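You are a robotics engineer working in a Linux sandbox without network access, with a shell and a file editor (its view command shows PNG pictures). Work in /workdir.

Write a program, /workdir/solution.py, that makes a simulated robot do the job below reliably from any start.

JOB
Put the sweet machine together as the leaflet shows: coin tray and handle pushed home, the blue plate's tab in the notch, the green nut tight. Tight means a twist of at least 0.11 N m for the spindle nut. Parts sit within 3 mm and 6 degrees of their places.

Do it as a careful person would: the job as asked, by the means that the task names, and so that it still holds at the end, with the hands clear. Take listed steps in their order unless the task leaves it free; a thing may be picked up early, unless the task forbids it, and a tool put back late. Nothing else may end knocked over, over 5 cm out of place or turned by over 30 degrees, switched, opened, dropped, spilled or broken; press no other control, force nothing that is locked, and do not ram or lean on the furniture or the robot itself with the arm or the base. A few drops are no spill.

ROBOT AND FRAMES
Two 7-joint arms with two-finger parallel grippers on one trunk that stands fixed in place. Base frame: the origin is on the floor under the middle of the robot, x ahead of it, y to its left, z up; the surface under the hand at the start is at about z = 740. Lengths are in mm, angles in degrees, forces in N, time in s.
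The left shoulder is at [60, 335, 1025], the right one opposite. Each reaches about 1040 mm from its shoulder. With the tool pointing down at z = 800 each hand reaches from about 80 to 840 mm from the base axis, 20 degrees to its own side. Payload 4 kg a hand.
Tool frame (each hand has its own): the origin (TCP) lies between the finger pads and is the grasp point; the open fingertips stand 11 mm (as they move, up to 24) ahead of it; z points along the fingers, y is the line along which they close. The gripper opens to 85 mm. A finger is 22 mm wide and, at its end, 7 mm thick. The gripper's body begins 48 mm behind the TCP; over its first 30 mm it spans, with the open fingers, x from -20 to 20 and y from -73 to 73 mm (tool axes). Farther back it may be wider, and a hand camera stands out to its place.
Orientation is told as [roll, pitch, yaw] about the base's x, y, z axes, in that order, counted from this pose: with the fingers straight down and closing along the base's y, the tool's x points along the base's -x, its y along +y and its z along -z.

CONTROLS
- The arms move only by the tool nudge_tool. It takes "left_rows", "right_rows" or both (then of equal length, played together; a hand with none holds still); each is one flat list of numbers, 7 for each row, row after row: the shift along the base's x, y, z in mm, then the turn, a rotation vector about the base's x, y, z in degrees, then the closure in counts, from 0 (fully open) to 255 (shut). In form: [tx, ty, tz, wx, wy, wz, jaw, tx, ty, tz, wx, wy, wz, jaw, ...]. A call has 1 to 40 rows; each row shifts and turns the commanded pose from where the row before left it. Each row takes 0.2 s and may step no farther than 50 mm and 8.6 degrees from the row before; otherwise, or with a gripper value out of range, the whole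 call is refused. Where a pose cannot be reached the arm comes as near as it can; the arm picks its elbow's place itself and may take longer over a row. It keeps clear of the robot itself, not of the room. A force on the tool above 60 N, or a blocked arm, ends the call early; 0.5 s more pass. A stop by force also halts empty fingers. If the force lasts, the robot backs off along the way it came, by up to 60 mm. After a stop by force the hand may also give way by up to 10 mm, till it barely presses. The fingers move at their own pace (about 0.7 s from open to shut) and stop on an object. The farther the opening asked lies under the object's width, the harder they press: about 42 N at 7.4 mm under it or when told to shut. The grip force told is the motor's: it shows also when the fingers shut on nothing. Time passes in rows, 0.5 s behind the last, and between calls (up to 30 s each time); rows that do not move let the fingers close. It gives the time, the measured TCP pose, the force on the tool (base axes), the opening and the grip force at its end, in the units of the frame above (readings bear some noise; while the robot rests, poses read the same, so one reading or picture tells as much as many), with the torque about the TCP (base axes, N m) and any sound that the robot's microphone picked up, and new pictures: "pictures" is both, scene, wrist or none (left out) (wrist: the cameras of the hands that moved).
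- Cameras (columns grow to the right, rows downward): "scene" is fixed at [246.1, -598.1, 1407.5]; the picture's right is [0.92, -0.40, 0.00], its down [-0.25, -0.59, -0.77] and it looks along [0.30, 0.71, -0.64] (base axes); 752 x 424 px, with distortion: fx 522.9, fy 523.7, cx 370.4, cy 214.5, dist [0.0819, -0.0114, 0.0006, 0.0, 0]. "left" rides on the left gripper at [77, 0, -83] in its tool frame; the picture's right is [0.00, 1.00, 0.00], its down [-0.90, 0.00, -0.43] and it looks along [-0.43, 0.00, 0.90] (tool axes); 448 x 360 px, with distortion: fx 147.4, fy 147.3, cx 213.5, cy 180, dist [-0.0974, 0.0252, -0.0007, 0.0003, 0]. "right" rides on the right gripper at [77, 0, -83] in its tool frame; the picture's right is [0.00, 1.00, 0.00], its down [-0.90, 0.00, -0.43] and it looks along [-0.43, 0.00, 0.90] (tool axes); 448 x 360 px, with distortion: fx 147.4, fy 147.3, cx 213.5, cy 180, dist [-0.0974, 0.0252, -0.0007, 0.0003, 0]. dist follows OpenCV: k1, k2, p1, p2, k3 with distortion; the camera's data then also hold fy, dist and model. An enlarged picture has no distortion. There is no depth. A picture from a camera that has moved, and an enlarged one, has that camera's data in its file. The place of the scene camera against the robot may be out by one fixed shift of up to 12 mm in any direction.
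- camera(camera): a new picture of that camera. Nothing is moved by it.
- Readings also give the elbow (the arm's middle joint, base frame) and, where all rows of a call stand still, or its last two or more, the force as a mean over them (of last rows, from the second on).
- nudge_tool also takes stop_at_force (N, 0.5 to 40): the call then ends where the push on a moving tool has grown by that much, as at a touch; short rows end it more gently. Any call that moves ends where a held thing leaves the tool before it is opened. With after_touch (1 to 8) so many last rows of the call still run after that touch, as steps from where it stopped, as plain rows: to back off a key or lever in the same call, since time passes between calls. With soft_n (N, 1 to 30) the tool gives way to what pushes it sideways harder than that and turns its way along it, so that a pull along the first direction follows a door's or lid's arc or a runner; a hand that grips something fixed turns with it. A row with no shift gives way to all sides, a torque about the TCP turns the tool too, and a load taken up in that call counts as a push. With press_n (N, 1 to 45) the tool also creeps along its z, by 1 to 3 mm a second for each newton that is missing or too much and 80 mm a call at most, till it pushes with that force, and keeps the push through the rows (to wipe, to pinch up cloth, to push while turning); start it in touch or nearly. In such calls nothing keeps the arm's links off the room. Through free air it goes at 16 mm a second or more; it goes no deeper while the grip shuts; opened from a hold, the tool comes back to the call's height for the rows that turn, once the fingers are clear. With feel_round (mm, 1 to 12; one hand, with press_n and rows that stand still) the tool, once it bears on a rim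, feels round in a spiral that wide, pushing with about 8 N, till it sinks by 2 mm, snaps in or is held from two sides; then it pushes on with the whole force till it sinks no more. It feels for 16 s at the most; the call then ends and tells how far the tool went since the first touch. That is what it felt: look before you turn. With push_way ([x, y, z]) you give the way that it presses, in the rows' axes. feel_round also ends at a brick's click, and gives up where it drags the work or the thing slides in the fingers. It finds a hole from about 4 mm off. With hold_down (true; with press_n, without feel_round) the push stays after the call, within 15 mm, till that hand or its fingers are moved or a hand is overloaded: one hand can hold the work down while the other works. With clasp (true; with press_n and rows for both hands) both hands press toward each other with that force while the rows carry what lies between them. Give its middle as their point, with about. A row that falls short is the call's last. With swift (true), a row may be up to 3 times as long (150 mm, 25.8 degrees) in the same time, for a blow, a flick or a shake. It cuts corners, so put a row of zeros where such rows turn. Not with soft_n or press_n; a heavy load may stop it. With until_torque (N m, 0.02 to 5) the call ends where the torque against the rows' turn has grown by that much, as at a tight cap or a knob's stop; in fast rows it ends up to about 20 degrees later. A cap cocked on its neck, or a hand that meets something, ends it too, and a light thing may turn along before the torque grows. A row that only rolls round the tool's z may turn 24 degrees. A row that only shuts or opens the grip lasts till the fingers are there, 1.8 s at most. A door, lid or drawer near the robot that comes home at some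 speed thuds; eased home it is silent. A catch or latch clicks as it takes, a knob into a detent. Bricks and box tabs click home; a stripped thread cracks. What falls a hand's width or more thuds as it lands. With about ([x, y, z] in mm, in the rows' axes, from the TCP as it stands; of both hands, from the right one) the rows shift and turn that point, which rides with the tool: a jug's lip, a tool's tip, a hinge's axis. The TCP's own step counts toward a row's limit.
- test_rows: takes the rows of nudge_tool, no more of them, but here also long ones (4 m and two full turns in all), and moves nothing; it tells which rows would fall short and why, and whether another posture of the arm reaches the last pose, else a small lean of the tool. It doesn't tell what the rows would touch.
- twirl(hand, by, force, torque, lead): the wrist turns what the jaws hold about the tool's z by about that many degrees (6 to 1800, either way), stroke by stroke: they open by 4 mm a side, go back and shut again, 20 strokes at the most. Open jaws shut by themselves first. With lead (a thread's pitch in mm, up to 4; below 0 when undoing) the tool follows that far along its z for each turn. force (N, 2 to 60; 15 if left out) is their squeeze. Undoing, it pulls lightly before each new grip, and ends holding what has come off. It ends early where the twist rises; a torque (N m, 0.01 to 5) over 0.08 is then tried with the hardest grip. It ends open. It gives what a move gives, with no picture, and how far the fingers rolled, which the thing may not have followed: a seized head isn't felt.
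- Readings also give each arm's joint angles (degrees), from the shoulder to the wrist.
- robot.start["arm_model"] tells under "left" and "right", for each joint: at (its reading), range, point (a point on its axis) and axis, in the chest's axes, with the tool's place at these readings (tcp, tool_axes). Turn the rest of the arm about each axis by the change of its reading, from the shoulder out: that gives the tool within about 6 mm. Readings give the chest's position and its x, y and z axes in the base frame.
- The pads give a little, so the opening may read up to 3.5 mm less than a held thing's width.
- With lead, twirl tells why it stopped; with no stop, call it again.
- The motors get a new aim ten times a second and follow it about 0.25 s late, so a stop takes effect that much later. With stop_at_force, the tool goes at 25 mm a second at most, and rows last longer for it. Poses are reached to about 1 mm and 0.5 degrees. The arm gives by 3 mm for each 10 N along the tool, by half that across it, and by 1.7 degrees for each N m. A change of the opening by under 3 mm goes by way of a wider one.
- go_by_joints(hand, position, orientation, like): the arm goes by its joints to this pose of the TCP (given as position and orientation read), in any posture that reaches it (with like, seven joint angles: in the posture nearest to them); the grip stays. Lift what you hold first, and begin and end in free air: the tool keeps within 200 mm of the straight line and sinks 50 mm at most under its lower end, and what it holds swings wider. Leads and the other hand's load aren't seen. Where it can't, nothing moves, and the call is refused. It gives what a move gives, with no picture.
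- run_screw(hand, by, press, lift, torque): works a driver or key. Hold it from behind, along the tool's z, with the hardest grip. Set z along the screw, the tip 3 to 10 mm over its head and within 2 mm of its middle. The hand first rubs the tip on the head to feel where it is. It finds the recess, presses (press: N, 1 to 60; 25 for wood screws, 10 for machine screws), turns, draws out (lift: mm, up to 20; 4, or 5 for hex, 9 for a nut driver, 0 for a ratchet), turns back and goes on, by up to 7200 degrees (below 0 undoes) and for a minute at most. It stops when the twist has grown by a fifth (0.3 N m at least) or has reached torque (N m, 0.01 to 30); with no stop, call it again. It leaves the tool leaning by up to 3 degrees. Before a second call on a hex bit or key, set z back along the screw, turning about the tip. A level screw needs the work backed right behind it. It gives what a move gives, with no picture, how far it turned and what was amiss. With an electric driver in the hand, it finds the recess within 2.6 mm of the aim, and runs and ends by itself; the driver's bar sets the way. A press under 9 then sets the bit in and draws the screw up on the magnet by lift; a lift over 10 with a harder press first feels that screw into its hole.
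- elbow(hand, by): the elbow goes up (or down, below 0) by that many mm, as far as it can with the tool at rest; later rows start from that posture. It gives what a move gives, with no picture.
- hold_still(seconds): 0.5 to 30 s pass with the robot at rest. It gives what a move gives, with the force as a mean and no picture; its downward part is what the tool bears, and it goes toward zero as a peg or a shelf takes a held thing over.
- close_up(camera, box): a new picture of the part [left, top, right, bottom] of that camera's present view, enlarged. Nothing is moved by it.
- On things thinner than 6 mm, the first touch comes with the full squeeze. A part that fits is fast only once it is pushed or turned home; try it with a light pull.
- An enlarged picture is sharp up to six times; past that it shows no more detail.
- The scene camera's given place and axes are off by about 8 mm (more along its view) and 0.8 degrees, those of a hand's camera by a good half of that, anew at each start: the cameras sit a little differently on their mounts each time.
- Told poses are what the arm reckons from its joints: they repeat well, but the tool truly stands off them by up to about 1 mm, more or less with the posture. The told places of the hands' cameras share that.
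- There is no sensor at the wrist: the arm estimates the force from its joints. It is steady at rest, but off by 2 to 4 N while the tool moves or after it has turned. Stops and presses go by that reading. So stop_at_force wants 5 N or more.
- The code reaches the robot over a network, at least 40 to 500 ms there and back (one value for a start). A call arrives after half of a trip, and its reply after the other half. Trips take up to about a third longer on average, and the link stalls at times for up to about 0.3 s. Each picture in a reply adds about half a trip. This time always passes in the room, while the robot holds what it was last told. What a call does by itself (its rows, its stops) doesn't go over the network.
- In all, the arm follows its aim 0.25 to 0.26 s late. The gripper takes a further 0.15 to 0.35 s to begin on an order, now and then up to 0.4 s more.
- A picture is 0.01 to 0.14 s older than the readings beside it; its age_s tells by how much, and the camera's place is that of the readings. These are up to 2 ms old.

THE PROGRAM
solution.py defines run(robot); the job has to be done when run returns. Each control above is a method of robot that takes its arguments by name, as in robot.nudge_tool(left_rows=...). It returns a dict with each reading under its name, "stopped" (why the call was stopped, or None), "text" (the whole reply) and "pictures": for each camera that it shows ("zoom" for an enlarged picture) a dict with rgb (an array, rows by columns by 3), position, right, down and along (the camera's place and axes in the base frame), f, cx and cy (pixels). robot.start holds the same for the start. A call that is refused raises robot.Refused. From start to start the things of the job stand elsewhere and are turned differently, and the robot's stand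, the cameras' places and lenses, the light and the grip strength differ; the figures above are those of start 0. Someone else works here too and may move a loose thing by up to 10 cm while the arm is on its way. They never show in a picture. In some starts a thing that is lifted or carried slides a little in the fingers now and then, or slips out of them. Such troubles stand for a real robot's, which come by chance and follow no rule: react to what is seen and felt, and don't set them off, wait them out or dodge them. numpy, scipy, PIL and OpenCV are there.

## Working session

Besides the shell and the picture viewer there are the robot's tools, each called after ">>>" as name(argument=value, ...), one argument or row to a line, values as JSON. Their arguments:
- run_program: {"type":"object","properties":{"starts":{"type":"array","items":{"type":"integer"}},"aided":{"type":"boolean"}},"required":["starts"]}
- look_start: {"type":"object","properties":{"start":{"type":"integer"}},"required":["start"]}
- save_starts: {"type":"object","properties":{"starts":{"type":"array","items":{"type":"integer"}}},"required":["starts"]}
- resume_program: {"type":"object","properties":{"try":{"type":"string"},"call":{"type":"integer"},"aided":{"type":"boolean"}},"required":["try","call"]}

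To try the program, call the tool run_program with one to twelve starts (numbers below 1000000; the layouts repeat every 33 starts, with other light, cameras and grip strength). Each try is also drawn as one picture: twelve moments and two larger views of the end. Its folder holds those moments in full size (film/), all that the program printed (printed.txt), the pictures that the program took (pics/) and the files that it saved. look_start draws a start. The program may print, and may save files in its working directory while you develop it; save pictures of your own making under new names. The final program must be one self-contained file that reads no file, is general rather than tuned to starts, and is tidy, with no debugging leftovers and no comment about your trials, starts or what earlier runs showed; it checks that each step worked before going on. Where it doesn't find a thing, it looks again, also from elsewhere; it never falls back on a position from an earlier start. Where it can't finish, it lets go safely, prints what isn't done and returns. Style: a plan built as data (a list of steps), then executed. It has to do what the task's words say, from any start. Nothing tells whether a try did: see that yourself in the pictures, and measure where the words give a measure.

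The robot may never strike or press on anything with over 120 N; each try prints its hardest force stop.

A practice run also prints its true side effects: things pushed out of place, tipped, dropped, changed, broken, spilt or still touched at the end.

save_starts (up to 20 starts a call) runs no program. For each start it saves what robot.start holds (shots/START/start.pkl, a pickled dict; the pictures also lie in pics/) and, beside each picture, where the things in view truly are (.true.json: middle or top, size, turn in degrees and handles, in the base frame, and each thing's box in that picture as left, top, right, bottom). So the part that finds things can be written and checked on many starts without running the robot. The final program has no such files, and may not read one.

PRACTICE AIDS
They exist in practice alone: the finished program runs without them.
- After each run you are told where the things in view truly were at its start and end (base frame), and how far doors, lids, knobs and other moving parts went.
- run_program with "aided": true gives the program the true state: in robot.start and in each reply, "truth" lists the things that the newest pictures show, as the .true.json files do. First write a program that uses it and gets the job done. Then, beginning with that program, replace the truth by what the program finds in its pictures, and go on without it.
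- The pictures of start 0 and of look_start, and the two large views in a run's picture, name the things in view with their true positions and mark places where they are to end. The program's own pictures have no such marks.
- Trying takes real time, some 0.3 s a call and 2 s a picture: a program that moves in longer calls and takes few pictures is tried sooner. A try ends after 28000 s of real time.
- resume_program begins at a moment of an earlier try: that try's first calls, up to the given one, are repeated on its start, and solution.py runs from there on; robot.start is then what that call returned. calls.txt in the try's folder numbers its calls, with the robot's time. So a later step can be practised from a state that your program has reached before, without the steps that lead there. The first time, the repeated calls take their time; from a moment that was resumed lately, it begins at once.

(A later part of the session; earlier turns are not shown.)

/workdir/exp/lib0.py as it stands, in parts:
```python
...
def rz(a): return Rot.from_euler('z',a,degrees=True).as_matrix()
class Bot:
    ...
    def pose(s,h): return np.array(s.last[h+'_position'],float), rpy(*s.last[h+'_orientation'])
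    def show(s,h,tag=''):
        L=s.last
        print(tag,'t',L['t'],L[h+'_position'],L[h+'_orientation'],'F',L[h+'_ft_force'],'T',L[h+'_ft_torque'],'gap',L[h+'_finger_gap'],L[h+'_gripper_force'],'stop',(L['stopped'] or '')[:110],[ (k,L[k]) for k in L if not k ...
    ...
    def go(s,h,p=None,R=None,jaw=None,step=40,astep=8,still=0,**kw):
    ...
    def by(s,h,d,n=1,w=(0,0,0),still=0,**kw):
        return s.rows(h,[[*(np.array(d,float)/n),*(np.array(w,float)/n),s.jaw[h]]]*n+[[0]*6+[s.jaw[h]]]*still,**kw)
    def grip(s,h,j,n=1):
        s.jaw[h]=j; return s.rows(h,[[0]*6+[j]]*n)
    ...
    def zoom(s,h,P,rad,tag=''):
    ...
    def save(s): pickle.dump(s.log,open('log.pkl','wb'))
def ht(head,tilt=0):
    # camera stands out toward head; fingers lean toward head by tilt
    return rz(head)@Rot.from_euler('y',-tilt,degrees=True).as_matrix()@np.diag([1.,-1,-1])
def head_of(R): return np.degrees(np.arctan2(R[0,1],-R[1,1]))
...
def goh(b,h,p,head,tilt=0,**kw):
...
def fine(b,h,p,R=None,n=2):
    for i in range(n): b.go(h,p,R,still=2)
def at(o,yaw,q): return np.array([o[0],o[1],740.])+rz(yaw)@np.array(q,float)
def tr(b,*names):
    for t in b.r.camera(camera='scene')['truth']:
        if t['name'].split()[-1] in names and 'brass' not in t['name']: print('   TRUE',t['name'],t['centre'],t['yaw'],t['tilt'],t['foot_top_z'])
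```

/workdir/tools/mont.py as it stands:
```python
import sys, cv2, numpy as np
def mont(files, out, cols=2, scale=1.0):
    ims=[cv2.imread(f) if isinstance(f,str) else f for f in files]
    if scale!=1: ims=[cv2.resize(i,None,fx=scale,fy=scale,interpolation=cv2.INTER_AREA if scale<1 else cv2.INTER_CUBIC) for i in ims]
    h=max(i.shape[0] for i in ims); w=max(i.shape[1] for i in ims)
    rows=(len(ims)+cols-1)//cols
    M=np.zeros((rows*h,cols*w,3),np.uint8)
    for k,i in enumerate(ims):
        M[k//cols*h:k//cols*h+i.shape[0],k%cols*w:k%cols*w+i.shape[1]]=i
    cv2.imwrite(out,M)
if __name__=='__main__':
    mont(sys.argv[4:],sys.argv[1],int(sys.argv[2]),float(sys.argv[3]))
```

View /workdir/tmp/a.png

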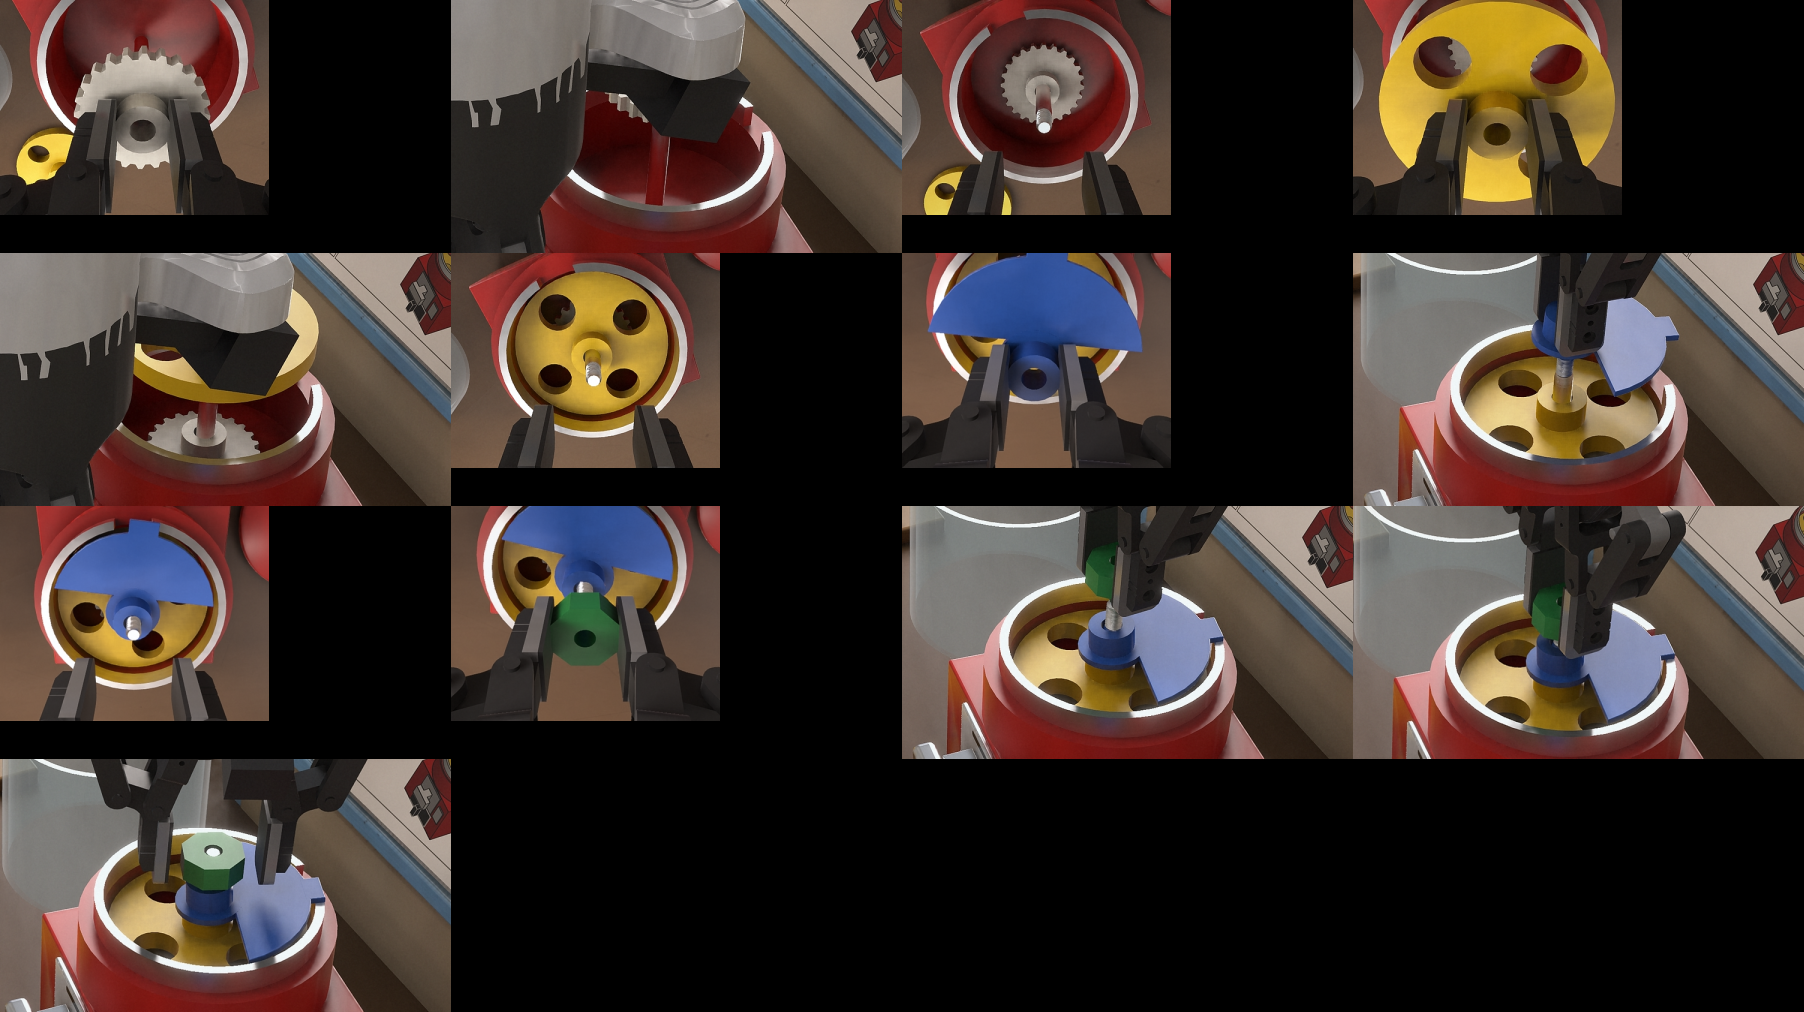

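```bash
cd /workdir && tail -3 runs/018_start0/calls.txt; cat > exp/e13.py <<'EOF'
def run(robot):
    b=Bot(robot); t0=time.time()
    h='right'
    B=(617.15,-18.4); by=-97.66
    def rel(z=0): return 'rel '+str((rz(-by)@(b.pose(h)[0]-at(B,by,[0,0,z]))).round(1).tolist())
    fine(b,h,[*B,897],ht(-112.5)); goh(b,h,[*B,897],22.5); b.grip(h,255); b.show(h)
    b.by(h,[0,0,0],w=[0,0,90],n=6,still=2); b.show(h,'undo')
    b.by(h,[0,0,0],w=[0,0,-45],n=6,still=2); b.show(h,'do')
    for i in range(16):
        b.by(h,[0,0,0],w=[0,0,-6],n=2,still=2); b.show(h,'turn')
        if abs(b.last[h+'_ft_torque'][2])>.45: break
    tr(b,'nut','base','plate')
    b.grip(h,100,2); b.show(h,'open'); b.by(h,[0,0,60],n=3); goh(b,h,[450,-300,1000],0)
    h='left'; G=np.array([656,162.]); head=-60
    off=rz(head)@[0,57.5,0]; b.jaw[h]=150
    goh(b,h,np.array([*G,930])+off,head); b.zoom(h,[*G,820],80); fine(b,h,np.array([*G,840])+off,ht(head)); b.grip(h,255); b.show(h,'globe'); tr(b,'globe'); b.zoom(h,[*G,820],80)
    b.by(h,[0,0,10],n=3); b.by(h,[0,0,145],n=8,still=2); b.show(h);  tr(b,'globe'); b.zoom(h,[*G,970],80)
    b.go(h,np.array([*B,995])+off,step=20,still=3); fine(b,h,np.array([*B,965])+off,ht(head)); b.show(h); tr(b,'globe'); b.zoom(h,[*B,940],90); b.zoom(h,[*B,860],80)
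    b.by(h,[0,0,-22],n=8,stop_at_force=10); b.show(h); tr(b,'globe'); b.grip(h,170); b.by(h,[0,0,70],n=3,still=2); tr(b,'globe');  b.zoom(h,[*B,920],90); goh(b,h,[400,330,1050],head)
    h='right'; L=(635.8,-171.9); b.jaw[h]=120
    goh(b,h,[*L,930],-30); b.zoom(h,[*L,760],90); fine(b,h,[*L,790],ht(-30)); b.grip(h,255); b.show(h,'lid'); b.by(h,[0,0,10],n=3); b.by(h,[0,0,210],n=10,still=2)
    b.go(h,[*B,1010],step=20,still=3); fine(b,h,[*B,1002],ht(-30)); b.show(h); tr(b,'lid'); b.zoom(h,[*B,950],90)
    b.by(h,[0,0,-17],n=8,stop_at_force=10); b.show(h); tr(b,'lid','globe'); b.grip(h,120); b.by(h,[0,0,60],n=3,still=2); tr(b,'lid','globe');b.zoom(h,[*B,950],90); b.zoom('scene',[*B,880],130)
    b.save(); print(time.time()-t0)
EOF
cat exp/lib0.py exp/e13.py > solution.py
```

```text
156 372.7 s twirl
157 372.8 s camera
158 372.8 s close_up
```

>>> resume_program(
  try="018_start0",
  call=156,
  aided=true,
)

```text
start 0: the program ran to its end; ended at 471 s after 68 calls; force stops 0; side effects: none; picture: runs/019_start0/film.png
truly, at the start (base frame, mm): sweet machine base middle [608.0, -18.0, 813.0], turned -98.0 degrees; coin tray middle [410.0, -74.0, 753.0], turned -112.0 degrees; wing handle middle [452.0, 34.0, 748.0], turned -26.0 degrees; drive gear middle [385.0, 124.0, 749.0], turned -126.0 degrees; pocket wheel middle [512.0, 133.0, 751.0], turned -75.0 degrees; cover plate middle [510.0, -204.0, 747.0], turned -109.0 degrees; sweet machine globe middle [656.0, 162.0, 790.0], turned -91.0 degrees; sweet machine lid middle [636.0, -172.0, 761.0], turned -178.0 degrees; spindle nut middle [427.0, -208.0, 748.0], turned -76.0 degrees; square post middle [540.0, 280.0, 841.0], turned -90.0 degrees; square post middle [620.0, 280.0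, 841.0], turned -90.0 degrees; brass thumb nut middle [435.0, 250.0, 748.0], turned 90.0 degrees; brass thumb nut middle [400.0, 310.0, 748.0], turned 90.0 degrees; post block middle [580.0, 280.0, 754.0], turned -90.0 degrees; small soy sauce bottle middle [585.0, -360.0, 801.0], turned 3.0 degrees; peg hook middle [467.0, 451.0, 769.0], turned -90.0 degrees
truly, at the end (base frame, mm): sweet machine base middle [608.0, -18.0, 813.0], turned -98.0 degrees; coin tray middle [586.0, -13.0, 758.0], turned -98.0 degrees; wing handle middle [538.0, -8.0, 792.0], turned -97.0 degrees; drive gear middle [617.0, -18.0, 824.0], turned -126.0 degrees; pocket wheel middle [617.0, -18.0, 844.0], turned -75.0 degrees; cover plate middle [636.0, -21.0, 862.0], turned -99.0 degrees; sweet machine globe middle [618.0, -18.0, 897.0], turned -92.0 degrees; sweet machine lid middle [618.0, -18.0, 960.0], turned -178.0 degrees; spindle nut middle [617.0, -19.0, 878.0], turned -68.0 degrees; sweet machine leaflet middle [849.0, -16.0, 953.0], turned -90.0 degrees; square post middle [540.0, 280.0, 841.0], turned -90.0 degrees; brass thumb nut middle [435.0, 250.0, 748.0], turned 90.0 degrees; square post middle [620.0, 280.0, 841.0], turned -90.0 degrees; peg hook middle [467.0, 451.0, 769.0], turned -90.0 degrees; peg hook middle [467.0, 517.0, 769.0], turned -90.0 degrees; post block middle [580.0, 280.0, 754.0], turned -90.0 degrees
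0.37, 0.09] gap 30.0 41.8 stop  []
turn t 405.2 [617.3, -19.0, 898.1] [0.1, 0.1, -160.5] F [-0.9, 1.4, 0.7] T [-0.28, -0.39, 0.07] gap 30.0 42.3 stop  []
turn t 406.6 [617.1, -19.1, 898.0] [0.1, 0.1, -166.2] F [-1.9, 0.8, 0.5] T [-0.15, -0.37, 0.09] gap 29.5 41.1 stop  []
turn t 407.9 [616.9, -19.1, 898.0] [0.0, 0.0, -172.5] F [-0.2, 2.2, 1.1] T [-0.34, -0.08, -0.1] gap 28.8 41.5 stop  []
turn t 409.3 [616.8, -19.1, 898.1] [-0.1, 0.0, -178.4] F [-1.1, 0.3, 1.5] T [-0.16, -0.2, 0.03] gap 28.1 41.4 stop  []
turn t 410.6 [616.6, -19.0, 898.0] [-0.1, 0.0, 176.8] F [-0.3, 0.3, 1.6] T [-0.18, -0.24, 0.87] gap 28.1 41.8 stop  []
   TRUE sweet machine base [608.0, -18.0, 813.0] -98.0 0 [740.0, 885.0]
   TRUE cover plate [636.0, -21.0, 862.0] -99.0 2 [853.0, 871.0]
   TRUE spindle nut [617.0, -19.0, 878.0] -68.0 0 [870.0, 886.0]
open t 412.1 [617.1, -18.4, 897.8] [0.0, 0.0, 175.3] F [-1.1, 0.6, 1.5] T [-0.14, -0.33, -0.06] gap 52.0 0.1 stop  []
globe t 424.0 [706.2, 191.2, 840.2] [0.2, 0.1, 119.5] F [-2.1, -0.1, -1.5] T [0.01, -0.2, -0.14] gap 4.8 39.0 stop  []
   TRUE sweet machine globe [657.0, 164.0, 790.0] -93.0 0 [740.0, 840.0]
 t 427.8 [706.7, 190.2, 994.8] [0.0, 0.1, 119.6] F [-1.3, 1.6, -4.2] T [-0.18, -0.1, -0.11] gap 4.8 39.2 stop  []
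   TRUE sweet machine globe [658.0, 164.0, 944.0] -93.0 0 [894.0, 995.0]
 t 437.7 [666.5, 9.7, 964.9] [-0.1, 0.0, 120.3] F [-1.5, 0.3, -3.2] T [-0.07, -0.23, -0.07] gap 4.8 39.2 stop  []
   TRUE sweet machine globe [618.0, -17.0, 915.0] -92.0 0 [864.0, 965.0]
 t 440.0 [666.1, 10.3, 946.8] [0.0, 0.0, 120.4] F [1.9, -0.7, 6.6] T [-0.02, 0.3, 0.16] gap 4.8 39.4 stop  []
   TRUE sweet machine globe [618.0, -18.0, 897.0] -92.0 0 [847.0, 947.0]
   TRUE sweet machine globe [618.0, -18.0, 897.0] -92.0 0 [847.0, 947.0]
lid t 455.3 [635.9, -171.8, 790.7] [0.0, -0.1, 150.1] F [-2.4, -0.8, 3.6] T [0.18, -0.3, 0.01] gap 25.6 42.0 stop  []
 t 464.4 [617.0, -17.5, 1002.4] [-0.1, 0.4, 150.0] F [-2.2, 0.6, -1.2] T [-0.15, -0.47, -0.02] gap 25.6 41.6 stop  []
   TRUE sweet machine lid [617.0, -17.0, 973.0] -178.0 1 [951.0, 996.0]
 t 466.7 [617.5, -18.0, 989.7] [-0.1, 0.4, 150.0] F [0.7, -0.1, 5.4] T [0.07, 0.34, 0.06] gap 25.6 41.8 stop  []
   TRUE sweet machine globe [618.0, -18.0, 897.0] -92.0 0 [847.0, 947.0]
   TRUE sweet machine lid [618.0, -18.0, 960.0] -178.0 0 [939.0, 982.0]
   TRUE sweet machine globe [618.0, -18.0, 897.0] -92.0 0 [847.0, 947.0]
   TRUE sweet machine lid [618.0, -18.0, 960.0] -178.0 0 [939.0, 982.0]
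85.7043445110321
```

```bash
cd /workdir && cut -c1-160 runs/019_start0/printed.txt | head -27;  python3 tools/mont.py tmp/a.png 4 .7 runs/019_start0/pics/*zoom*.png
```

```text
 t 390.2 [617.2, -19.0, 898.0] [0.1, 0.1, -157.6] F [-2.0, -1.1, 0.7] T [0.01, -0.48, -0.11] gap 30.0 41.6 stop  []
undo t 392.4 [617.2, -19.0, 898.4] [0.0, 0.1, -67.8] F [-0.6, -0.6, 2.6] T [-0.16, 0.11, -0.09] gap 30.0 42.1 stop  []
do t 394.5 [617.2, -19.0, 898.2] [0.1, 0.1, -113.1] F [-1.6, -0.1, 2.4] T [0.01, -0.41, -0.02] gap 30.0 41.6 stop  []
turn t 395.9 [617.2, -19.0, 898.2] [0.1, 0.1, -118.9] F [-2.4, 0.3, 4.4] T [-0.14, -0.37, 0.01] gap 30.0 42.0 stop  []
turn t 397.2 [617.2, -19.0, 898.2] [0.1, 0.1, -125.0] F [-2.0, -1.6, 4.1] T [0.19, -0.35, -0.08] gap 30.0 42.1 stop  []
turn t 398.6 [617.2, -19.0, 898.2] [0.1, 0.1, -130.8] F [-0.6, -0.3, 4.3] T [-0.05, -0.13, -0.09] gap 30.0 41.7 stop  []
turn t 399.9 [617.2, -19.0, 898.2] [0.1, 0.1, -136.6] F [-0.8, -0.5, 2.6] T [0.06, -0.17, -0.08] gap 30.0 41.9 stop  []
turn t 401.2 [617.3, -19.0, 898.1] [0.1, 0.1, -142.6] F [-1.1, -0.4, 3.1] T [-0.02, -0.32, -0.04] gap 30.0 42.2 stop  []
turn t 402.6 [617.3, -19.0, 898.1] [0.1, 0.1, -148.6] F [-1.2, 1.0, 4.1] T [-0.27, -0.28, 0.09] gap 30.0 42.0 stop  []
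turn t 403.9 [617.3, -19.0, 898.1] [0.1, 0.1, -154.6] F [-2.0, 0.2, 3.2] T [-0.1, -0.37, 0.09] gap 30.0 41.8 stop  []
turn t 405.2 [617.3, -19.0, 898.1] [0.1, 0.1, -160.5] F [-0.9, 1.4, 0.7] T [-0.28, -0.39, 0.07] gap 30.0 42.3 stop  []
turn t 406.6 [617.1, -19.1, 898.0] [0.1, 0.1, -166.2] F [-1.9, 0.8, 0.5] T [-0.15, -0.37, 0.09] gap 29.5 41.1 stop  []
turn t 407.9 [616.9, -19.1, 898.0] [0.0, 0.0, -172.5] F [-0.2, 2.2, 1.1] T [-0.34, -0.08, -0.1] gap 28.8 41.5 stop  []
turn t 409.3 [616.8, -19.1, 898.1] [-0.1, 0.0, -178.4] F [-1.1, 0.3, 1.5] T [-0.16, -0.2, 0.03] gap 28.1 41.4 stop  []
turn t 410.6 [616.6, -19.0, 898.0] [-0.1, 0.0, 176.8] F [-0.3, 0.3, 1.6] T [-0.18, -0.24, 0.87] gap 28.1 41.8 stop  []
   TRUE sweet machine base [608.0, -18.0, 813.0] -98.0 0 [740.0, 885.0]
   TRUE cover plate [636.0, -21.0, 862.0] -99.0 2 [853.0, 871.0]
   TRUE spindle nut [617.0, -19.0, 878.0] -68.0 0 [870.0, 886.0]
open t 412.1 [617.1, -18.4, 897.8] [0.0, 0.0, 175.3] F [-1.1, 0.6, 1.5] T [-0.14, -0.33, -0.06] gap 52.0 0.1 stop  []
globe t 424.0 [706.2, 191.2, 840.2] [0.2, 0.1, 119.5] F [-2.1, -0.1, -1.5] T [0.01, -0.2, -0.14] gap 4.8 39.0 stop  []
   TRUE sweet machine globe [657.0, 164.0, 790.0] -93.0 0 [740.0, 840.0]
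 t 427.8 [706.7, 190.2, 994.8] [0.0, 0.1, 119.6] F [-1.3, 1.6, -4.2] T [-0.18, -0.1, -0.11] gap 4.8 39.2 stop  []
   TRUE sweet machine globe [658.0, 164.0, 944.0] -93.0 0 [894.0, 995.0]
 t 437.7 [666.5, 9.7, 964.9] [-0.1, 0.0, 120.3] F [-1.5, 0.3, -3.2] T [-0.07, -0.23, -0.07] gap 4.8 39.2 stop  []
   TRUE sweet machine globe [618.0, -17.0, 915.0] -92.0 0 [864.0, 965.0]
 t 440.0 [666.1, 10.3, 946.8] [0.0, 0.0, 120.4] F [1.9, -0.7, 6.6] T [-0.02, 0.3, 0.16] gap 4.8 39.4 stop  []
   TRUE sweet machine globe [618.0, -18.0, 897.0] -92.0 0 [847.0, 947.0]
```

View /workdir/tmp/a.png

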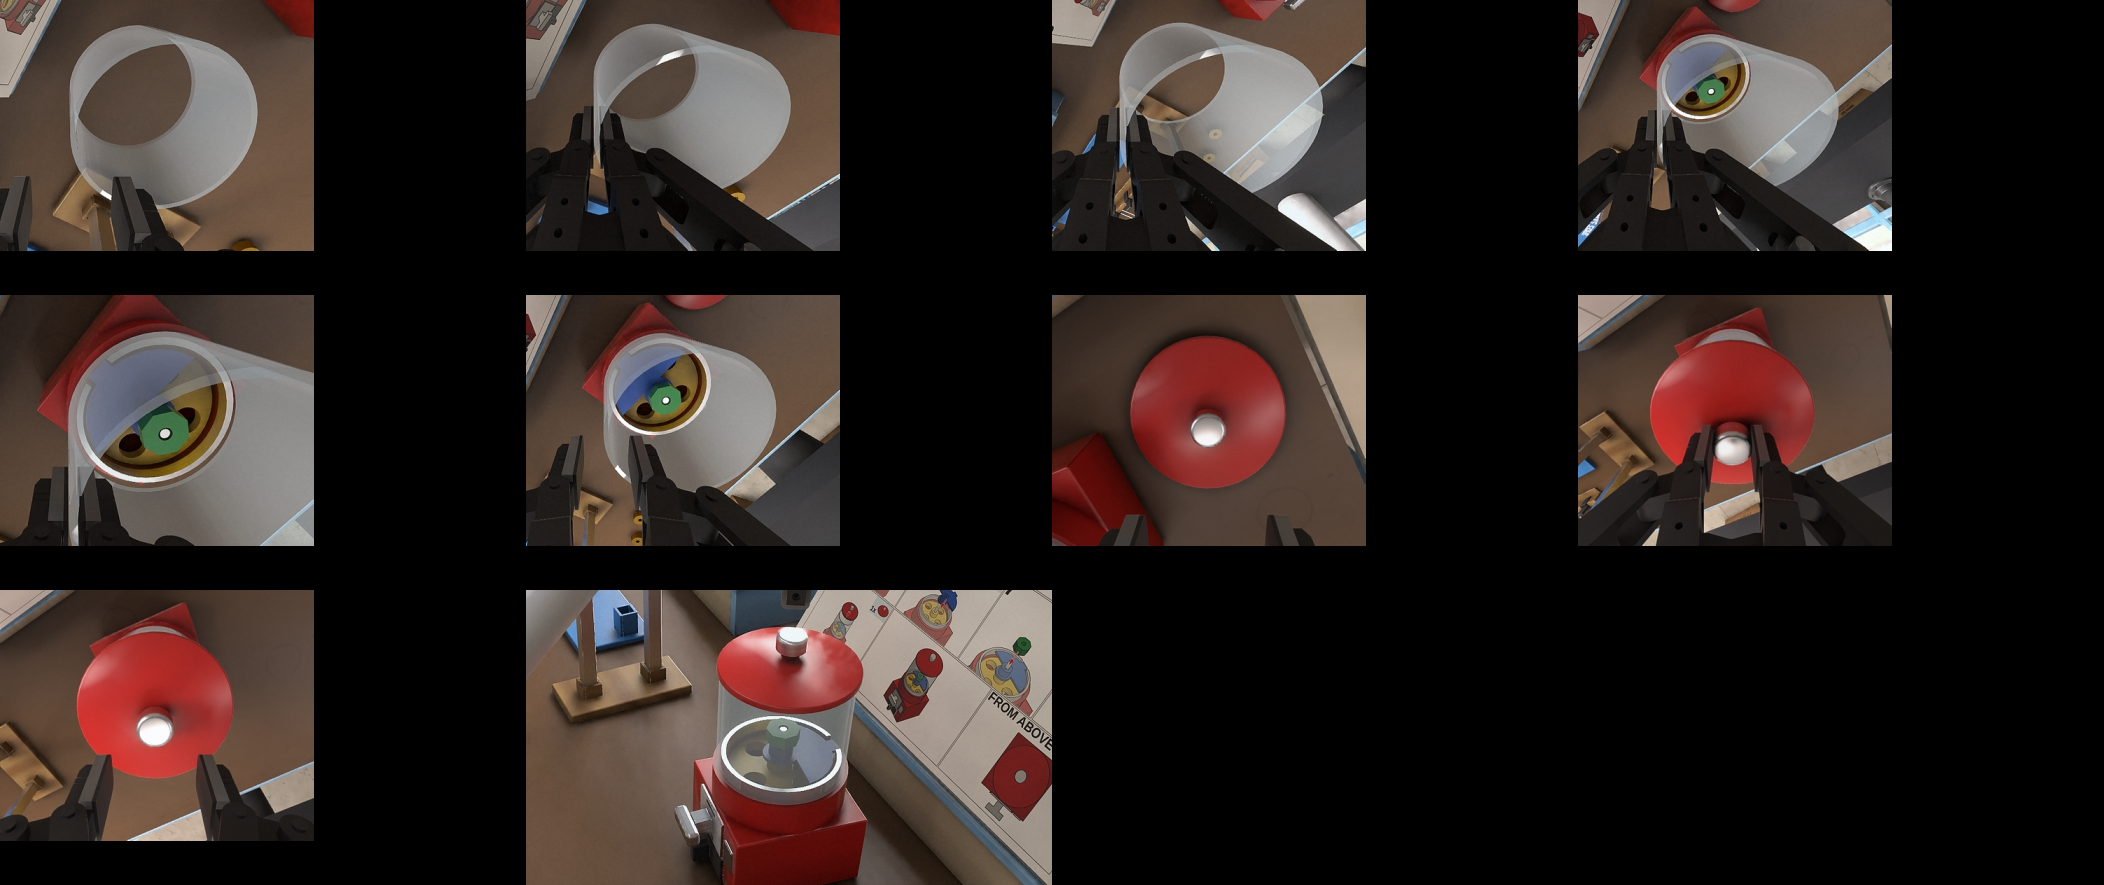

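```bash
cd /workdir && cat > exp/e14.py <<'EOF'
def run(robot):
    b=Bot(robot); t0=time.time()
    h='right'
    B=(617.15,-18.4); by=-97.66
    y=[t for t in robot.camera(camera='scene')['truth'] if t['name']=='spindle nut'][0]['yaw']; hd=(y+22.5)%45
    print(y,hd)
    def m(tag):
        T=np.array([robot.hold_still(seconds=.5)[h+'_ft_torque'][2] for i in range(3)]); print(tag,round(head_of(b.pose(h)[1]),1),b.last[h+'_finger_gap'],b.last[h+'_joint angles'][6],T,T.mean().round(2),b.last['stopped'],b.last.get('sound'))
    goh(b,h,[*B,897],hd); m('open'); b.grip(h,255); m('shut')
    for i in range(8): b.by(h,[0,0,0],w=[0,0,.5]); m('undo')
    b.by(h,[0,0,0],w=[0,0,30],n=6); m('undone'); tr(b,'nut')
    b.by(h,[0,0,0],w=[0,0,-20],n=6); m('do')
    for i in range(30):
        b.by(h,[0,0,0],w=[0,0,-1]); m('do')
        if abs(b.last[h+'_ft_torque'][2])>.5: break
    tr(b,'nut','base','plate')
    b.by(h,[0,0,0],w=[0,0,30],n=6); m('undone')
    b.by(h,[0,0,0],w=[0,0,-40],n=40,until_torque=.35); m('until');  tr(b,'nut','base','plate')
    b.by(h,[0,0,0],w=[0,0,60],n=6); m('undone')
    b.by(h,[0,0,0],w=[0,0,-160],n=40,until_torque=.35); m('until');  tr(b,'nut','base','plate')
    b.by(h,[0,0,0],w=[0,0,100],n=6); m('undone')
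    b.by(h,[0,0,0],w=[0,0,-180],n=15,until_torque=.35); m('until');  tr(b,'nut','base','plate')
EOF
cat exp/lib0.py exp/e14.py > solution.py
```

```text
(no output)
```

>>> resume_program(
  try="018_start0",
  call=156,
  aided=true,
)

```text
start 0: the program ran to its end; ended at 544 s after 154 calls; force stops 0; side effects: sweets nut is still touched; picture: runs/020_start0/film.png
truly, at the start (base frame, mm): sweet machine base middle [608.0, -18.0, 813.0], turned -98.0 degrees; coin tray middle [410.0, -74.0, 753.0], turned -112.0 degrees; wing handle middle [452.0, 34.0, 748.0], turned -26.0 degrees; drive gear middle [385.0, 124.0, 749.0], turned -126.0 degrees; pocket wheel middle [512.0, 133.0, 751.0], turned -75.0 degrees; cover plate middle [510.0, -204.0, 747.0], turned -109.0 degrees; sweet machine globe middle [656.0, 162.0, 790.0], turned -91.0 degrees; sweet machine lid middle [636.0, -172.0, 761.0], turned -178.0 degrees; spindle nut middle [427.0, -208.0, 748.0], turned -76.0 degrees; square post middle [540.0, 280.0, 841.0], turned -90.0 degrees; square post middle [620.0, 280.0, 841.0], turned -90.0 degrees; brass thumb nut middle [435.0, 250.0, 748.0], turned 90.0 degrees; brass thumb nut middle [400.0, 310.0, 748.0], turned 90.0 degrees; post block middle [580.0, 280.0, 754.0], turned -90.0 degrees; small soy sauce bottle middle [585.0, -360.0, 801.0], turned 3.0 degrees; peg hook middle [467.0, 451.0, 769.0], turned -90.0 degrees
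truly, at the end (base frame, mm): sweet machine base middle [608.0, -17.0, 813.0], turned -99.0 degrees; coin tray middle [585.0, -12.0, 758.0], turned -99.0 degrees; wing handle middle [538.0, -6.0, 792.0], turned -99.0 degrees; drive gear middle [617.0, -18.0, 824.0], turned -128.0 degrees; pocket wheel middle [617.0, -18.0, 844.0], turned -76.0 degrees; cover plate middle [635.0, -22.0, 862.0], turned -101.0 degrees; sweet machine globe middle [656.0, 162.0, 790.0], turned -91.0 degrees; sweet machine lid middle [636.0, -172.0, 761.0], turned -178.0 degrees; spindle nut middle [617.0, -19.0, 878.0], turned -69.0 degrees; sweet machine leaflet middle [849.0, -16.0, 953.0], turned -90.0 degrees; square post middle [620.0, 280.0, 841.0], turned -90.0 degrees; square post middle [540.0, 280.0, 841.0], turned -90.0 degrees; post block middle [580.0, 280.0, 754.0], turned -90.0 degrees; brass thumb nut middle [400.0, 310.0, 748.0], turned 90.0 degrees; brass thumb nut middle [435.0, 250.0, 748.0], turned 90.0 degrees; small soy sauce bottle middle [585.0, -360.0, 801.0], turned 3.0 degrees
.0]
do 16.8 27.6 -13.7 [-0.08 -0.06 -0.1 ] -0.08 None None
do 15.7 27.6 -14.7 [-0.09 -0.09 -0.12] -0.1 None None
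do 14.9 27.6 -15.5 [-0.05 -0.05 -0.07] -0.06 None None
do 13.8 27.6 -16.5 [-0.04 -0.01 -0.04] -0.03 None None
do 13.0 27.6 -17.2 [-0.02 -0.01 -0.01] -0.01 None None
do 11.6 27.6 -18.5 [0.   0.01 0.01] 0.01 None None
do 10.9 27.6 -19.1 [0.04 0.06 0.06] 0.05 None None
do 9.9 27.6 -20.0 [0.05 0.06 0.07] 0.06 None None
do 9.0 27.6 -20.8 [0.08 0.11 0.1 ] 0.1 None None
do 7.7 27.6 -22.1 [0.08 0.07 0.06] 0.07 None None
do 7.0 27.6 -22.7 [0.15 0.16 0.14] 0.15 None None
do 5.7 27.6 -23.9 [0.13 0.14 0.11] 0.13 None None
do 5.0 27.6 -24.4 [0.14 0.12 0.13] 0.13 None None
do 3.8 27.6 -25.6 [0.09 0.11 0.11] 0.1 None None
do 3.1 27.6 -26.2 [0.11 0.07 0.08] 0.09 None None
do 1.7 27.6 -27.5 [ 0.03  0.01 -0.02] 0.01 None None
do 1.0 27.6 -28.1 [0.04 0.03 0.02] 0.03 None None
do -0.3 27.6 -29.3 [-0.03 -0.05 -0.03] -0.04 None None
do -0.5 27.6 -29.5 [0.27 0.24 0.24] 0.25 None None
do -1.2 27.6 -30.2 [0.51 0.47 0.43] 0.47 None None
   TRUE sweet machine base [608.0, -18.0, 813.0] -98.0 0 [740.0, 885.0]
   TRUE cover plate [636.0, -21.0, 862.0] -99.0 2 [853.0, 871.0]
   TRUE spindle nut [617.0, -19.0, 878.0] -68.0 0 [870.0, 886.0]
undone 27.3 28.1 -4.2 [-0.14 -0.17 -0.14] -0.15 None None
until -1.1 28.1 -30.1 [0.13 0.13 0.15] 0.14 stopped in row 31 (right hand): the torque grew by the amount asked; the commanded pose is now the measured one None
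   TRUE sweet machine base [608.0, -18.0, 813.0] -98.0 0 [740.0, 885.0]
   TRUE cover plate [636.0, -21.0, 862.0] -99.0 2 [853.0, 871.0]
   TRUE spindle nut [617.0, -19.0, 878.0] -68.0 0 [870.0, 886.0]
undone 58.6 27.6 24.3 [0.09 0.12 0.13] 0.11 None None
until -1.6 28.1 -30.5 [-0.01  0.01  0.02] 0.01 stopped in row 17 (right hand): the torque grew by the amount asked; the commanded pose is now the measured one None
   TRUE sweet machine base [608.0, -17.0, 813.0] -99.0 0 [740.0, 885.0]
   TRUE cover plate [635.0, -22.0, 862.0] -101.0 2 [853.0, 871.0]
   TRUE spindle nut [617.0, -19.0, 878.0] -67.0 0 [870.0, 886.0]
undone 98.4 28.1 47.6 [0.02 0.02 0.01] 0.02 None None
until -4.5 28.3 -49.1 [0.18 0.25 0.28] 0.24 stopped in row 10 (right hand): the torque grew by the amount asked; the commanded pose is now the measured one None
   TRUE sweet machine base [608.0, -17.0, 813.0] -99.0 0 [740.0, 886.0]
   TRUE cover plate [635.0, -22.0, 862.0] -101.0 2 [853.0, 871.0]
   TRUE spindle nut [617.0, -19.0, 878.0] -69.0 0 [870.0, 886.0]
```

```bash
cd /workdir && cut -c1-160 runs/020_start0/printed.txt | head -24
```

```text
-65.0 2.5
open 2.6 42.0 -26.7 [-0.15 -0.15 -0.14] -0.15 None None
shut 2.6 27.6 -26.8 [-0.12 -0.14 -0.13] -0.13 None None
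undo 2.8 27.6 -26.5 [-0.24 -0.27 -0.27] -0.26 None None
undo 3.0 27.6 -26.4 [-0.33 -0.32 -0.33] -0.33 None None
undo 3.6 27.6 -25.8 [-0.32 -0.31 -0.29] -0.31 None None
undo 4.4 27.6 -25.1 [-0.29 -0.29 -0.28] -0.29 None None
undo 4.6 27.6 -24.9 [-0.31 -0.31 -0.27] -0.3 None None
undo 5.2 27.6 -24.3 [-0.33 -0.31 -0.29] -0.31 None None
undo 5.7 27.6 -23.9 [-0.19 -0.19 -0.18] -0.19 None None
undo 5.9 27.6 -23.6 [-0.29 -0.29 -0.29] -0.29 None None
undone 36.3 27.6 4.0 [-0.1  -0.14 -0.13] -0.12 None None
   TRUE spindle nut [617.0, -19.0, 879.0] -32.0 0 [871.0, 887.0]
do 16.8 27.6 -13.7 [-0.08 -0.06 -0.1 ] -0.08 None None
do 15.7 27.6 -14.7 [-0.09 -0.09 -0.12] -0.1 None None
do 14.9 27.6 -15.5 [-0.05 -0.05 -0.07] -0.06 None None
do 13.8 27.6 -16.5 [-0.04 -0.01 -0.04] -0.03 None None
do 13.0 27.6 -17.2 [-0.02 -0.01 -0.01] -0.01 None None
do 11.6 27.6 -18.5 [0.   0.01 0.01] 0.01 None None
do 10.9 27.6 -19.1 [0.04 0.06 0.06] 0.05 None None
do 9.9 27.6 -20.0 [0.05 0.06 0.07] 0.06 None None
do 9.0 27.6 -20.8 [0.08 0.11 0.1 ] 0.1 None None
do 7.7 27.6 -22.1 [0.08 0.07 0.06] 0.07 None None
do 7.0 27.6 -22.7 [0.15 0.16 0.14] 0.15 None None
```

```bash
cd /workdir && cat exp/e4.py; cut -c1-170 runs/005_start0/printed.txt | head -24;  cut -c1-170 runs/006_start0/printed.txt | head -34
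```

```text
def run(robot):
    b=Bot(robot); t0=time.time()
    h='right'
    b.go('left',[350,420,1100])
    t1=time.time(); b.last=robot.go_by_joints(hand=h,position=[450,-100,1000],orientation=[0,0,180],like=[30,25,0,75,0,80,-30]); b.show(h,'joints'); print(time.time()-t1)
    H=(451.72,34.19); hy=-25.93; T=(410.23,-74.16); ty=-111.84; B=(617.15,-18.4); by=-97.66
    b.jaw[h]=70
    goh(b,h,at(H,hy,[0,-7.5,60]),hy+90); fine(b,h,at(H,hy,[0,-7.5,24]),ht(hy+90)); b.grip(h,255); b.show(h,'grip handle')
    b.by(h,[0,0,60],n=3); goh(b,h,[345,20,800],0); b.by(h,[0,0,-45],n=9,stop_at_force=6); b.show(h,'put'); b.grip(h,70); b.by(h,[0,0,80],n=3); tr(b,'handle')
    b.jaw[h]=160
    goh(b,h,at(T,ty,[0,-58.3,80]),ty+90,38); fine(b,h,at(T,ty,[0,-58.3,27.7]),ht(ty+90,38)); b.show(h,'at tray'); b.grip(h,255); b.show(h,'grip tray')
    b.by(h,[0,0,60],n=3,still=2); b.show(h,'lift'); b.cam(h)
    goh(b,h,at(B,by,[0,-62-112,80]),by+90,38); fine(b,h,at(B,by,[0,-62-112,27.7+7]),ht(by+90,38)); b.show(h,'front'); b.cam(h); b.zoom('scene',[530,-10,780],80); tr(b,'tray')
    d=rz(by)@[0,1,0]
    b.by(h,d*70,n=14,stop_at_force=8); b.show(h,'in')
    for i in range(14):
        b.by(h,d*2,still=2); b.show(h,'push')
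    tr(b,'tray','base'); b.zoom('scene',[530,-10,780],80); b.cam(h)
    b.save(); print(time.time()-t0)
at t 10.1 [616.3, -18.1, 929.8] [0.0, 0.0, -179.9] F [-3.2, 2.7, -1.4] T [-0.06, -0.73, -0.14] gap 85.2 0.1 q [25.7, 51.6, -9.5, 47.7, 7.5, 81.2, -32.7] stop None []
still t 11.0 [616.3, -18.2, 929.8] [0.0, 0.0, -179.9] F [-3.2, 3.3, -1.3] T [-0.13, -0.74, -0.15] gap 85.2 0.0 q [25.7, 51.6, -9.5, 47.7, 7.5, 81.2, -32.7] stop None []
still t 12.0 [616.3, -18.1, 929.7] [0.0, 0.0, -179.9] F [-2.7, 3.8, -1.2] T [-0.22, -0.67, -0.17] gap 85.2 0.0 q [25.7, 51.6, -9.5, 47.7, 7.5, 81.2, -32.7] stop None []
still t 12.9 [616.3, -18.1, 929.8] [0.0, 0.0, -179.9] F [-2.6, 4.1, -0.8] T [-0.25, -0.66, -0.18] gap 85.2 0.0 q [25.7, 51.6, -9.5, 47.7, 7.5, 81.2, -32.7] stop None []
[0.3, 0, 0] t 14.0 [616.3, -18.1, 929.8] [0.0, 0.0, -179.9] F [-2.9, 4.2, -0.4] T [-0.26, -0.69, -0.17] gap 85.2 0.1 q [25.7, 51.6, -9.5, 47.7, 7.5, 81.2, -32.7] stop Non
[0.3, 0, 0] t 15.2 [616.7, -18.1, 929.6] [0.0, 0.0, -179.9] F [-3.0, 3.3, -0.4] T [-0.06, -0.7, -0.19] gap 85.2 0.0 q [25.7, 51.7, -9.5, 47.5, 7.5, 81.3, -32.7] stop None
[0, 0.3, 0] t 16.3 [616.8, -18.1, 929.6] [0.0, 0.0, -179.9] F [-3.1, 2.8, -0.6] T [-0.02, -0.73, -0.19] gap 85.2 0.0 q [25.7, 51.7, -9.5, 47.5, 7.5, 81.3, -32.7] stop Non
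[0, 0.3, 0] t 17.5 [617.3, -17.2, 929.3] [0.1, -0.1, -179.9] F [-2.9, 2.8, -1.8] T [0.01, -0.71, -0.18] gap 85.2 0.0 q [25.8, 51.9, -9.5, 47.2, 7.5, 81.4, -32.7] stop Non
[-0.6, 0, 0] t 18.6 [617.3, -17.2, 929.5] [0.0, 0.0, -179.9] F [-3.1, 3.1, -2.5] T [-0.07, -0.72, -0.16] gap 85.2 0.1 q [25.8, 51.9, -9.5, 47.3, 7.5, 81.4, -32.7] stop No
[0, -0.6, 0] t 19.8 [616.7, -18.2, 929.2] [0.0, 0.0, -179.9] F [-3.0, 4.5, -2.8] T [-0.26, -0.69, -0.15] gap 85.2 0.0 q [25.7, 51.7, -9.5, 47.6, 7.5, 81.2, -32.7] stop No
[0, 0, 0.3] t 20.9 [616.7, -18.2, 929.1] [0.0, 0.0, -179.9] F [-3.2, 4.5, -2.8] T [-0.26, -0.71, -0.14] gap 85.2 0.0 q [25.7, 51.7, -9.5, 47.6, 7.5, 81.2, -32.7] stop Non
 t 22.2 [616.6, -18.2, 930.5] [0.0, 0.0, -179.9] F [-4.5, 3.1, -3.0] T [-0.09, -0.91, -0.18] gap 28.8 0.1 q [25.7, 51.7, -9.5, 47.5, 7.5, 81.4, -32.7] stop None []
 t 23.8 [617.9, -18.7, 875.0] [0.0, 0.0, -179.9] F [-4.5, 3.3, -2.3] T [-0.08, -0.93, -0.08] gap 28.8 0.2 q [25.5, 54.0, -9.1, 53.1, 7.7, 73.5, -33.0] stop None []
grip t 25.1 [617.8, -18.9, 875.0] [0.1, -0.1, 179.6] F [-4.3, 3.2, -2.2] T [-0.06, -0.81, -0.05] gap 8.8 41.9 q [25.5, 53.9, -9.0, 53.1, 7.6, 73.5, -33.5] stop None []
grip t 26.3 [617.8, -19.0, 875.0] [0.0, -0.1, 179.6] F [-4.2, 2.9, -2.4] T [-0.06, -0.91, 0.0] gap 8.8 42.3 q [25.5, 53.9, -9.0, 53.1, 7.6, 73.5, -33.4] stop None []
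lift t 28.2 [616.1, -19.5, 875.4] [0.3, -0.7, 179.6] F [-4.6, 3.1, -19.1] T [-0.01, -0.82, -0.08] gap 8.8 41.7 q [25.6, 54.2, -9.0, 52.4, 7.5, 74.6, -33.4] stop None []
{'name': 'sweet machine base', 'centre': [606.0, -18.0, 813.0], 'size': [124.0, 142.0, 145.0], 'yaw': -98.0, 'tilt': 0, 'foot_top_z': [740.0, 886.0]}
lift t 30.3 [613.6, -20.3, 875.6] [0.8, -1.8, 179.5] F [-3.6, 2.8, -17.2] T [0.09, -0.8, -0.12] gap 8.8 41.6 q [25.0, 55.0, -10.9, 51.0, 8.9, 76.6, -34.1] stop None []
turn t 34.5 [613.9, -19.7, 879.1] [-1.4, -0.6, -90.0] F [-3.2, 2.2, -17.8] T [0.09, -0.56, -0.13] gap 8.8 40.9 q [18.9, 56.8, -28.1, 50.8, 23.4, 78.4, 49.1] stop None []
{'name': 'sweet machine base', 'centre': [608.0, -29.0, 815.0], 'size': [124.0, 142.0, 145.0], 'yaw': -33.0, 'tilt': 2, 'foot_top_z': [740.0, 890.0]}
down t 37.3 [616.4, -20.0, 877.5] [0.0, -0.2, -90.2] F [-8.9, -3.7, -2.3] T [0.12, -0.4, -0.05] gap 8.8 41.7 q [18.7, 56.0, -27.7, 52.8, 23.6, 75.8, 48.6] stop None []
drag t 38.6 [616.4, -20.0, 877.4] [0.0, -0.2, -90.2] F [-9.2, -3.6, -2.8] T [0.07, -0.47, -0.08] gap 8.8 41.9 q [18.7, 56.0, -27.7, 52.8, 23.6, 75.8, 48.6] stop None []
drag t 40.0 [616.3, -20.1, 877.4] [0.1, -0.2, -90.2] F [-7.4, -2.2, -3.9] T [-0.04, -0.61, -0.05] gap 8.8 41.6 q [18.7, 56.0, -27.6, 53.0, 23.6, 75.6, 48.5] stop None []
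drag t 41.3 [616.3, -20.1, 877.4] [0.1, -0.2, -90.3] F [-5.3, -2.1, -4.4] T [0.0, -0.57, -0.05] gap 8.8 42.0 q [18.8, 55.9, -27.6, 53.0, 23.6, 75.6, 48.4] stop None []
joints t 13.4 [449.4, -100.3, 999.7] [0.1, 0.0, -179.9] F [-4.4, 3.9, -0.9] T [-0.14, -0.82, -0.26] gap 85.2 0.0 q [23.0, 22.4, -10.8, 87.6, 4.5, 70.5, -34.4] stop None [
3.4829537868499756
grip handle t 20.9 [448.6, 27.4, 763.9] [0.1, 0.0, -115.8] F [-3.0, 3.2, -2.6] T [-0.09, -0.69, -0.12] gap 43.9 41.8 q [30.6, 50.6, -20.5, 88.4, 22.7, 45.0, 3.8] stop Non
put t 28.4 [344.5, 19.7, 764.1] [-0.2, -0.1, -180.0] F [-1.7, 0.7, 0.1] T [-0.05, -0.31, 0.11] gap 0.0 34.0 q [48.0, 42.0, -3.7, 105.4, 4.3, 32.6, -54.4] stop stopped in 
   TRUE wing handle [452.0, 34.0, 748.0] -26.0 0 [740.0, 756.0]
at tray t 36.9 [355.9, -51.8, 767.6] [0.1, 38.1, 158.4] F [1.0, -2.0, 0.6] T [0.12, 0.27, 0.23] gap 31.6 0.0 q [93.6, 49.6, 31.9, 122.8, 45.7, 20.2, -136.9] stop None []
grip tray t 38.2 [355.9, -51.7, 767.6] [0.1, 38.1, 157.9] F [-0.6, -0.4, -0.3] T [-0.15, 0.06, 0.19] gap 10.0 41.7 q [93.3, 49.5, 31.5, 122.5, 45.2, 20.8, -136.8] stop No
lift t 39.8 [355.4, -51.9, 827.5] [0.1, 38.1, 157.9] F [-1.0, -0.7, -1.3] T [-0.09, -0.13, 0.21] gap 10.0 42.5 q [92.0, 39.1, 29.4, 122.0, 42.9, 30.2, -129.4] stop None [
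front t 44.3 [444.2, 5.4, 775.1] [0.2, 37.9, 172.3] F [1.9, 1.3, 0.5] T [-0.29, 0.45, 0.0] gap 10.0 42.1 q [85.0, 50.9, 34.7, 114.6, 53.0, 12.2, -123.4] stop None []
   TRUE coin tray [503.0, -3.0, 761.0] -98.0 1 [748.0, 775.0]
in t 46.0 [456.9, 4.2, 774.9] [0.3, 38.0, 172.4] F [-3.7, -2.3, -1.2] T [0.3, -0.44, 0.24] gap 10.0 41.6 q [83.2, 51.2, 34.5, 113.6, 52.9, 11.9, -122.1] stop stopped in r
push t 47.1 [457.0, 4.2, 774.8] [0.3, 37.9, 172.3] F [-5.8, -1.3, -0.8] T [0.25, -0.35, 0.1] gap 10.0 41.9 q [83.0, 51.1, 34.3, 113.5, 52.9, 11.9, -121.9] stop None []
push t 48.3 [457.1, 4.2, 774.8] [0.2, 37.8, 172.3] F [-8.9, -0.4, 0.5] T [0.19, -0.32, 0.0] gap 10.0 41.4 q [82.8, 51.1, 34.1, 113.4, 52.8, 12.0, -121.8] stop None []
push t 49.4 [457.4, 4.8, 774.8] [0.2, 37.7, 172.1] F [-11.8, -0.2, 1.1] T [0.16, -0.24, -0.12] gap 10.0 41.9 q [82.4, 50.9, 33.6, 113.2, 52.6, 12.4, -121.4] stop None []
push t 50.6 [459.4, 4.8, 774.7] [0.1, 37.6, 172.0] F [-10.7, 0.0, 0.4] T [0.23, -0.2, -0.14] gap 10.0 42.0 q [82.0, 50.8, 33.5, 113.0, 52.6, 12.3, -121.2] stop None []
push t 51.7 [461.0, 4.5, 774.8] [0.2, 37.6, 172.0] F [-10.7, -0.4, 0.2] T [0.19, -0.13, -0.23] gap 10.0 42.1 q [81.7, 50.9, 33.2, 112.8, 52.5, 12.6, -121.0] stop None []
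push t 52.9 [462.1, 4.4, 774.6] [0.2, 37.5, 172.0] F [-13.8, 0.7, 1.4] T [0.04, -0.31, -0.31] gap 10.3 41.4 q [81.4, 50.8, 33.2, 112.7, 52.5, 12.6, -120.8] stop None []
push t 54.0 [464.4, 4.1, 774.7] [0.1, 37.5, 172.0] F [-13.8, 1.6, 2.1] T [-0.02, -0.28, -0.4] gap 10.3 41.3 q [81.0, 50.8, 33.1, 112.6, 52.5, 12.4, -120.5] stop None []
push t 55.1 [467.1, 3.5, 774.8] [0.1, 37.5, 172.0] F [-15.1, 0.5, 2.7] T [0.07, -0.4, -0.28] gap 10.3 42.1 q [80.7, 50.9, 33.1, 112.4, 52.6, 12.3, -120.3] stop None []
push t 56.3 [468.4, 3.2, 774.7] [0.2, 37.5, 172.0] F [-14.8, 0.1, 4.2] T [0.11, -0.19, -0.28] gap 10.3 41.5 q [80.5, 50.9, 33.0, 112.2, 52.6, 12.4, -120.2] stop None []
push t 57.4 [471.0, 2.5, 774.7] [0.2, 37.6, 171.9] F [-13.1, -0.2, 2.5] T [0.13, -0.2, -0.3] gap 10.3 42.1 q [80.2, 51.0, 33.1, 112.1, 52.6, 12.3, -120.0] stop None []
push t 58.6 [473.0, 2.1, 774.7] [0.3, 37.7, 172.0] F [-12.5, 0.0, 2.5] T [0.04, -0.25, -0.3] gap 10.3 41.6 q [80.1, 51.1, 33.3, 112.0, 52.7, 12.1, -120.0] stop None []
push t 59.7 [474.6, 1.9, 774.8] [0.2, 37.6, 171.9] F [-12.4, -1.6, 1.8] T [0.31, -0.23, -0.18] gap 10.3 42.1 q [79.7, 51.1, 33.0, 111.8, 52.7, 12.2, -119.7] stop None []
push t 60.8 [476.8, 1.5, 774.4] [0.3, 37.7, 172.0] F [-13.5, -1.4, 2.7] T [0.19, -0.41, -0.26] gap 10.3 41.8 q [79.5, 51.2, 33.1, 111.6, 52.7, 12.2, -119.6] stop None []
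push t 62.0 [478.3, 1.1, 774.5] [0.3, 37.7, 171.9] F [-13.5, -1.4, 3.5] T [0.22, -0.29, -0.32] gap 10.3 42.4 q [79.2, 51.2, 33.0, 111.5, 52.8, 12.1, -119.5] stop None []
   TRUE sweet machine base [635.0, -17.0, 813.0] -94.0 0 [740.0, 885.0]
   TRUE coin tray [536.0, -9.0, 760.0] -101.0 2 [746.0, 774.0]
41.94930934906006
```

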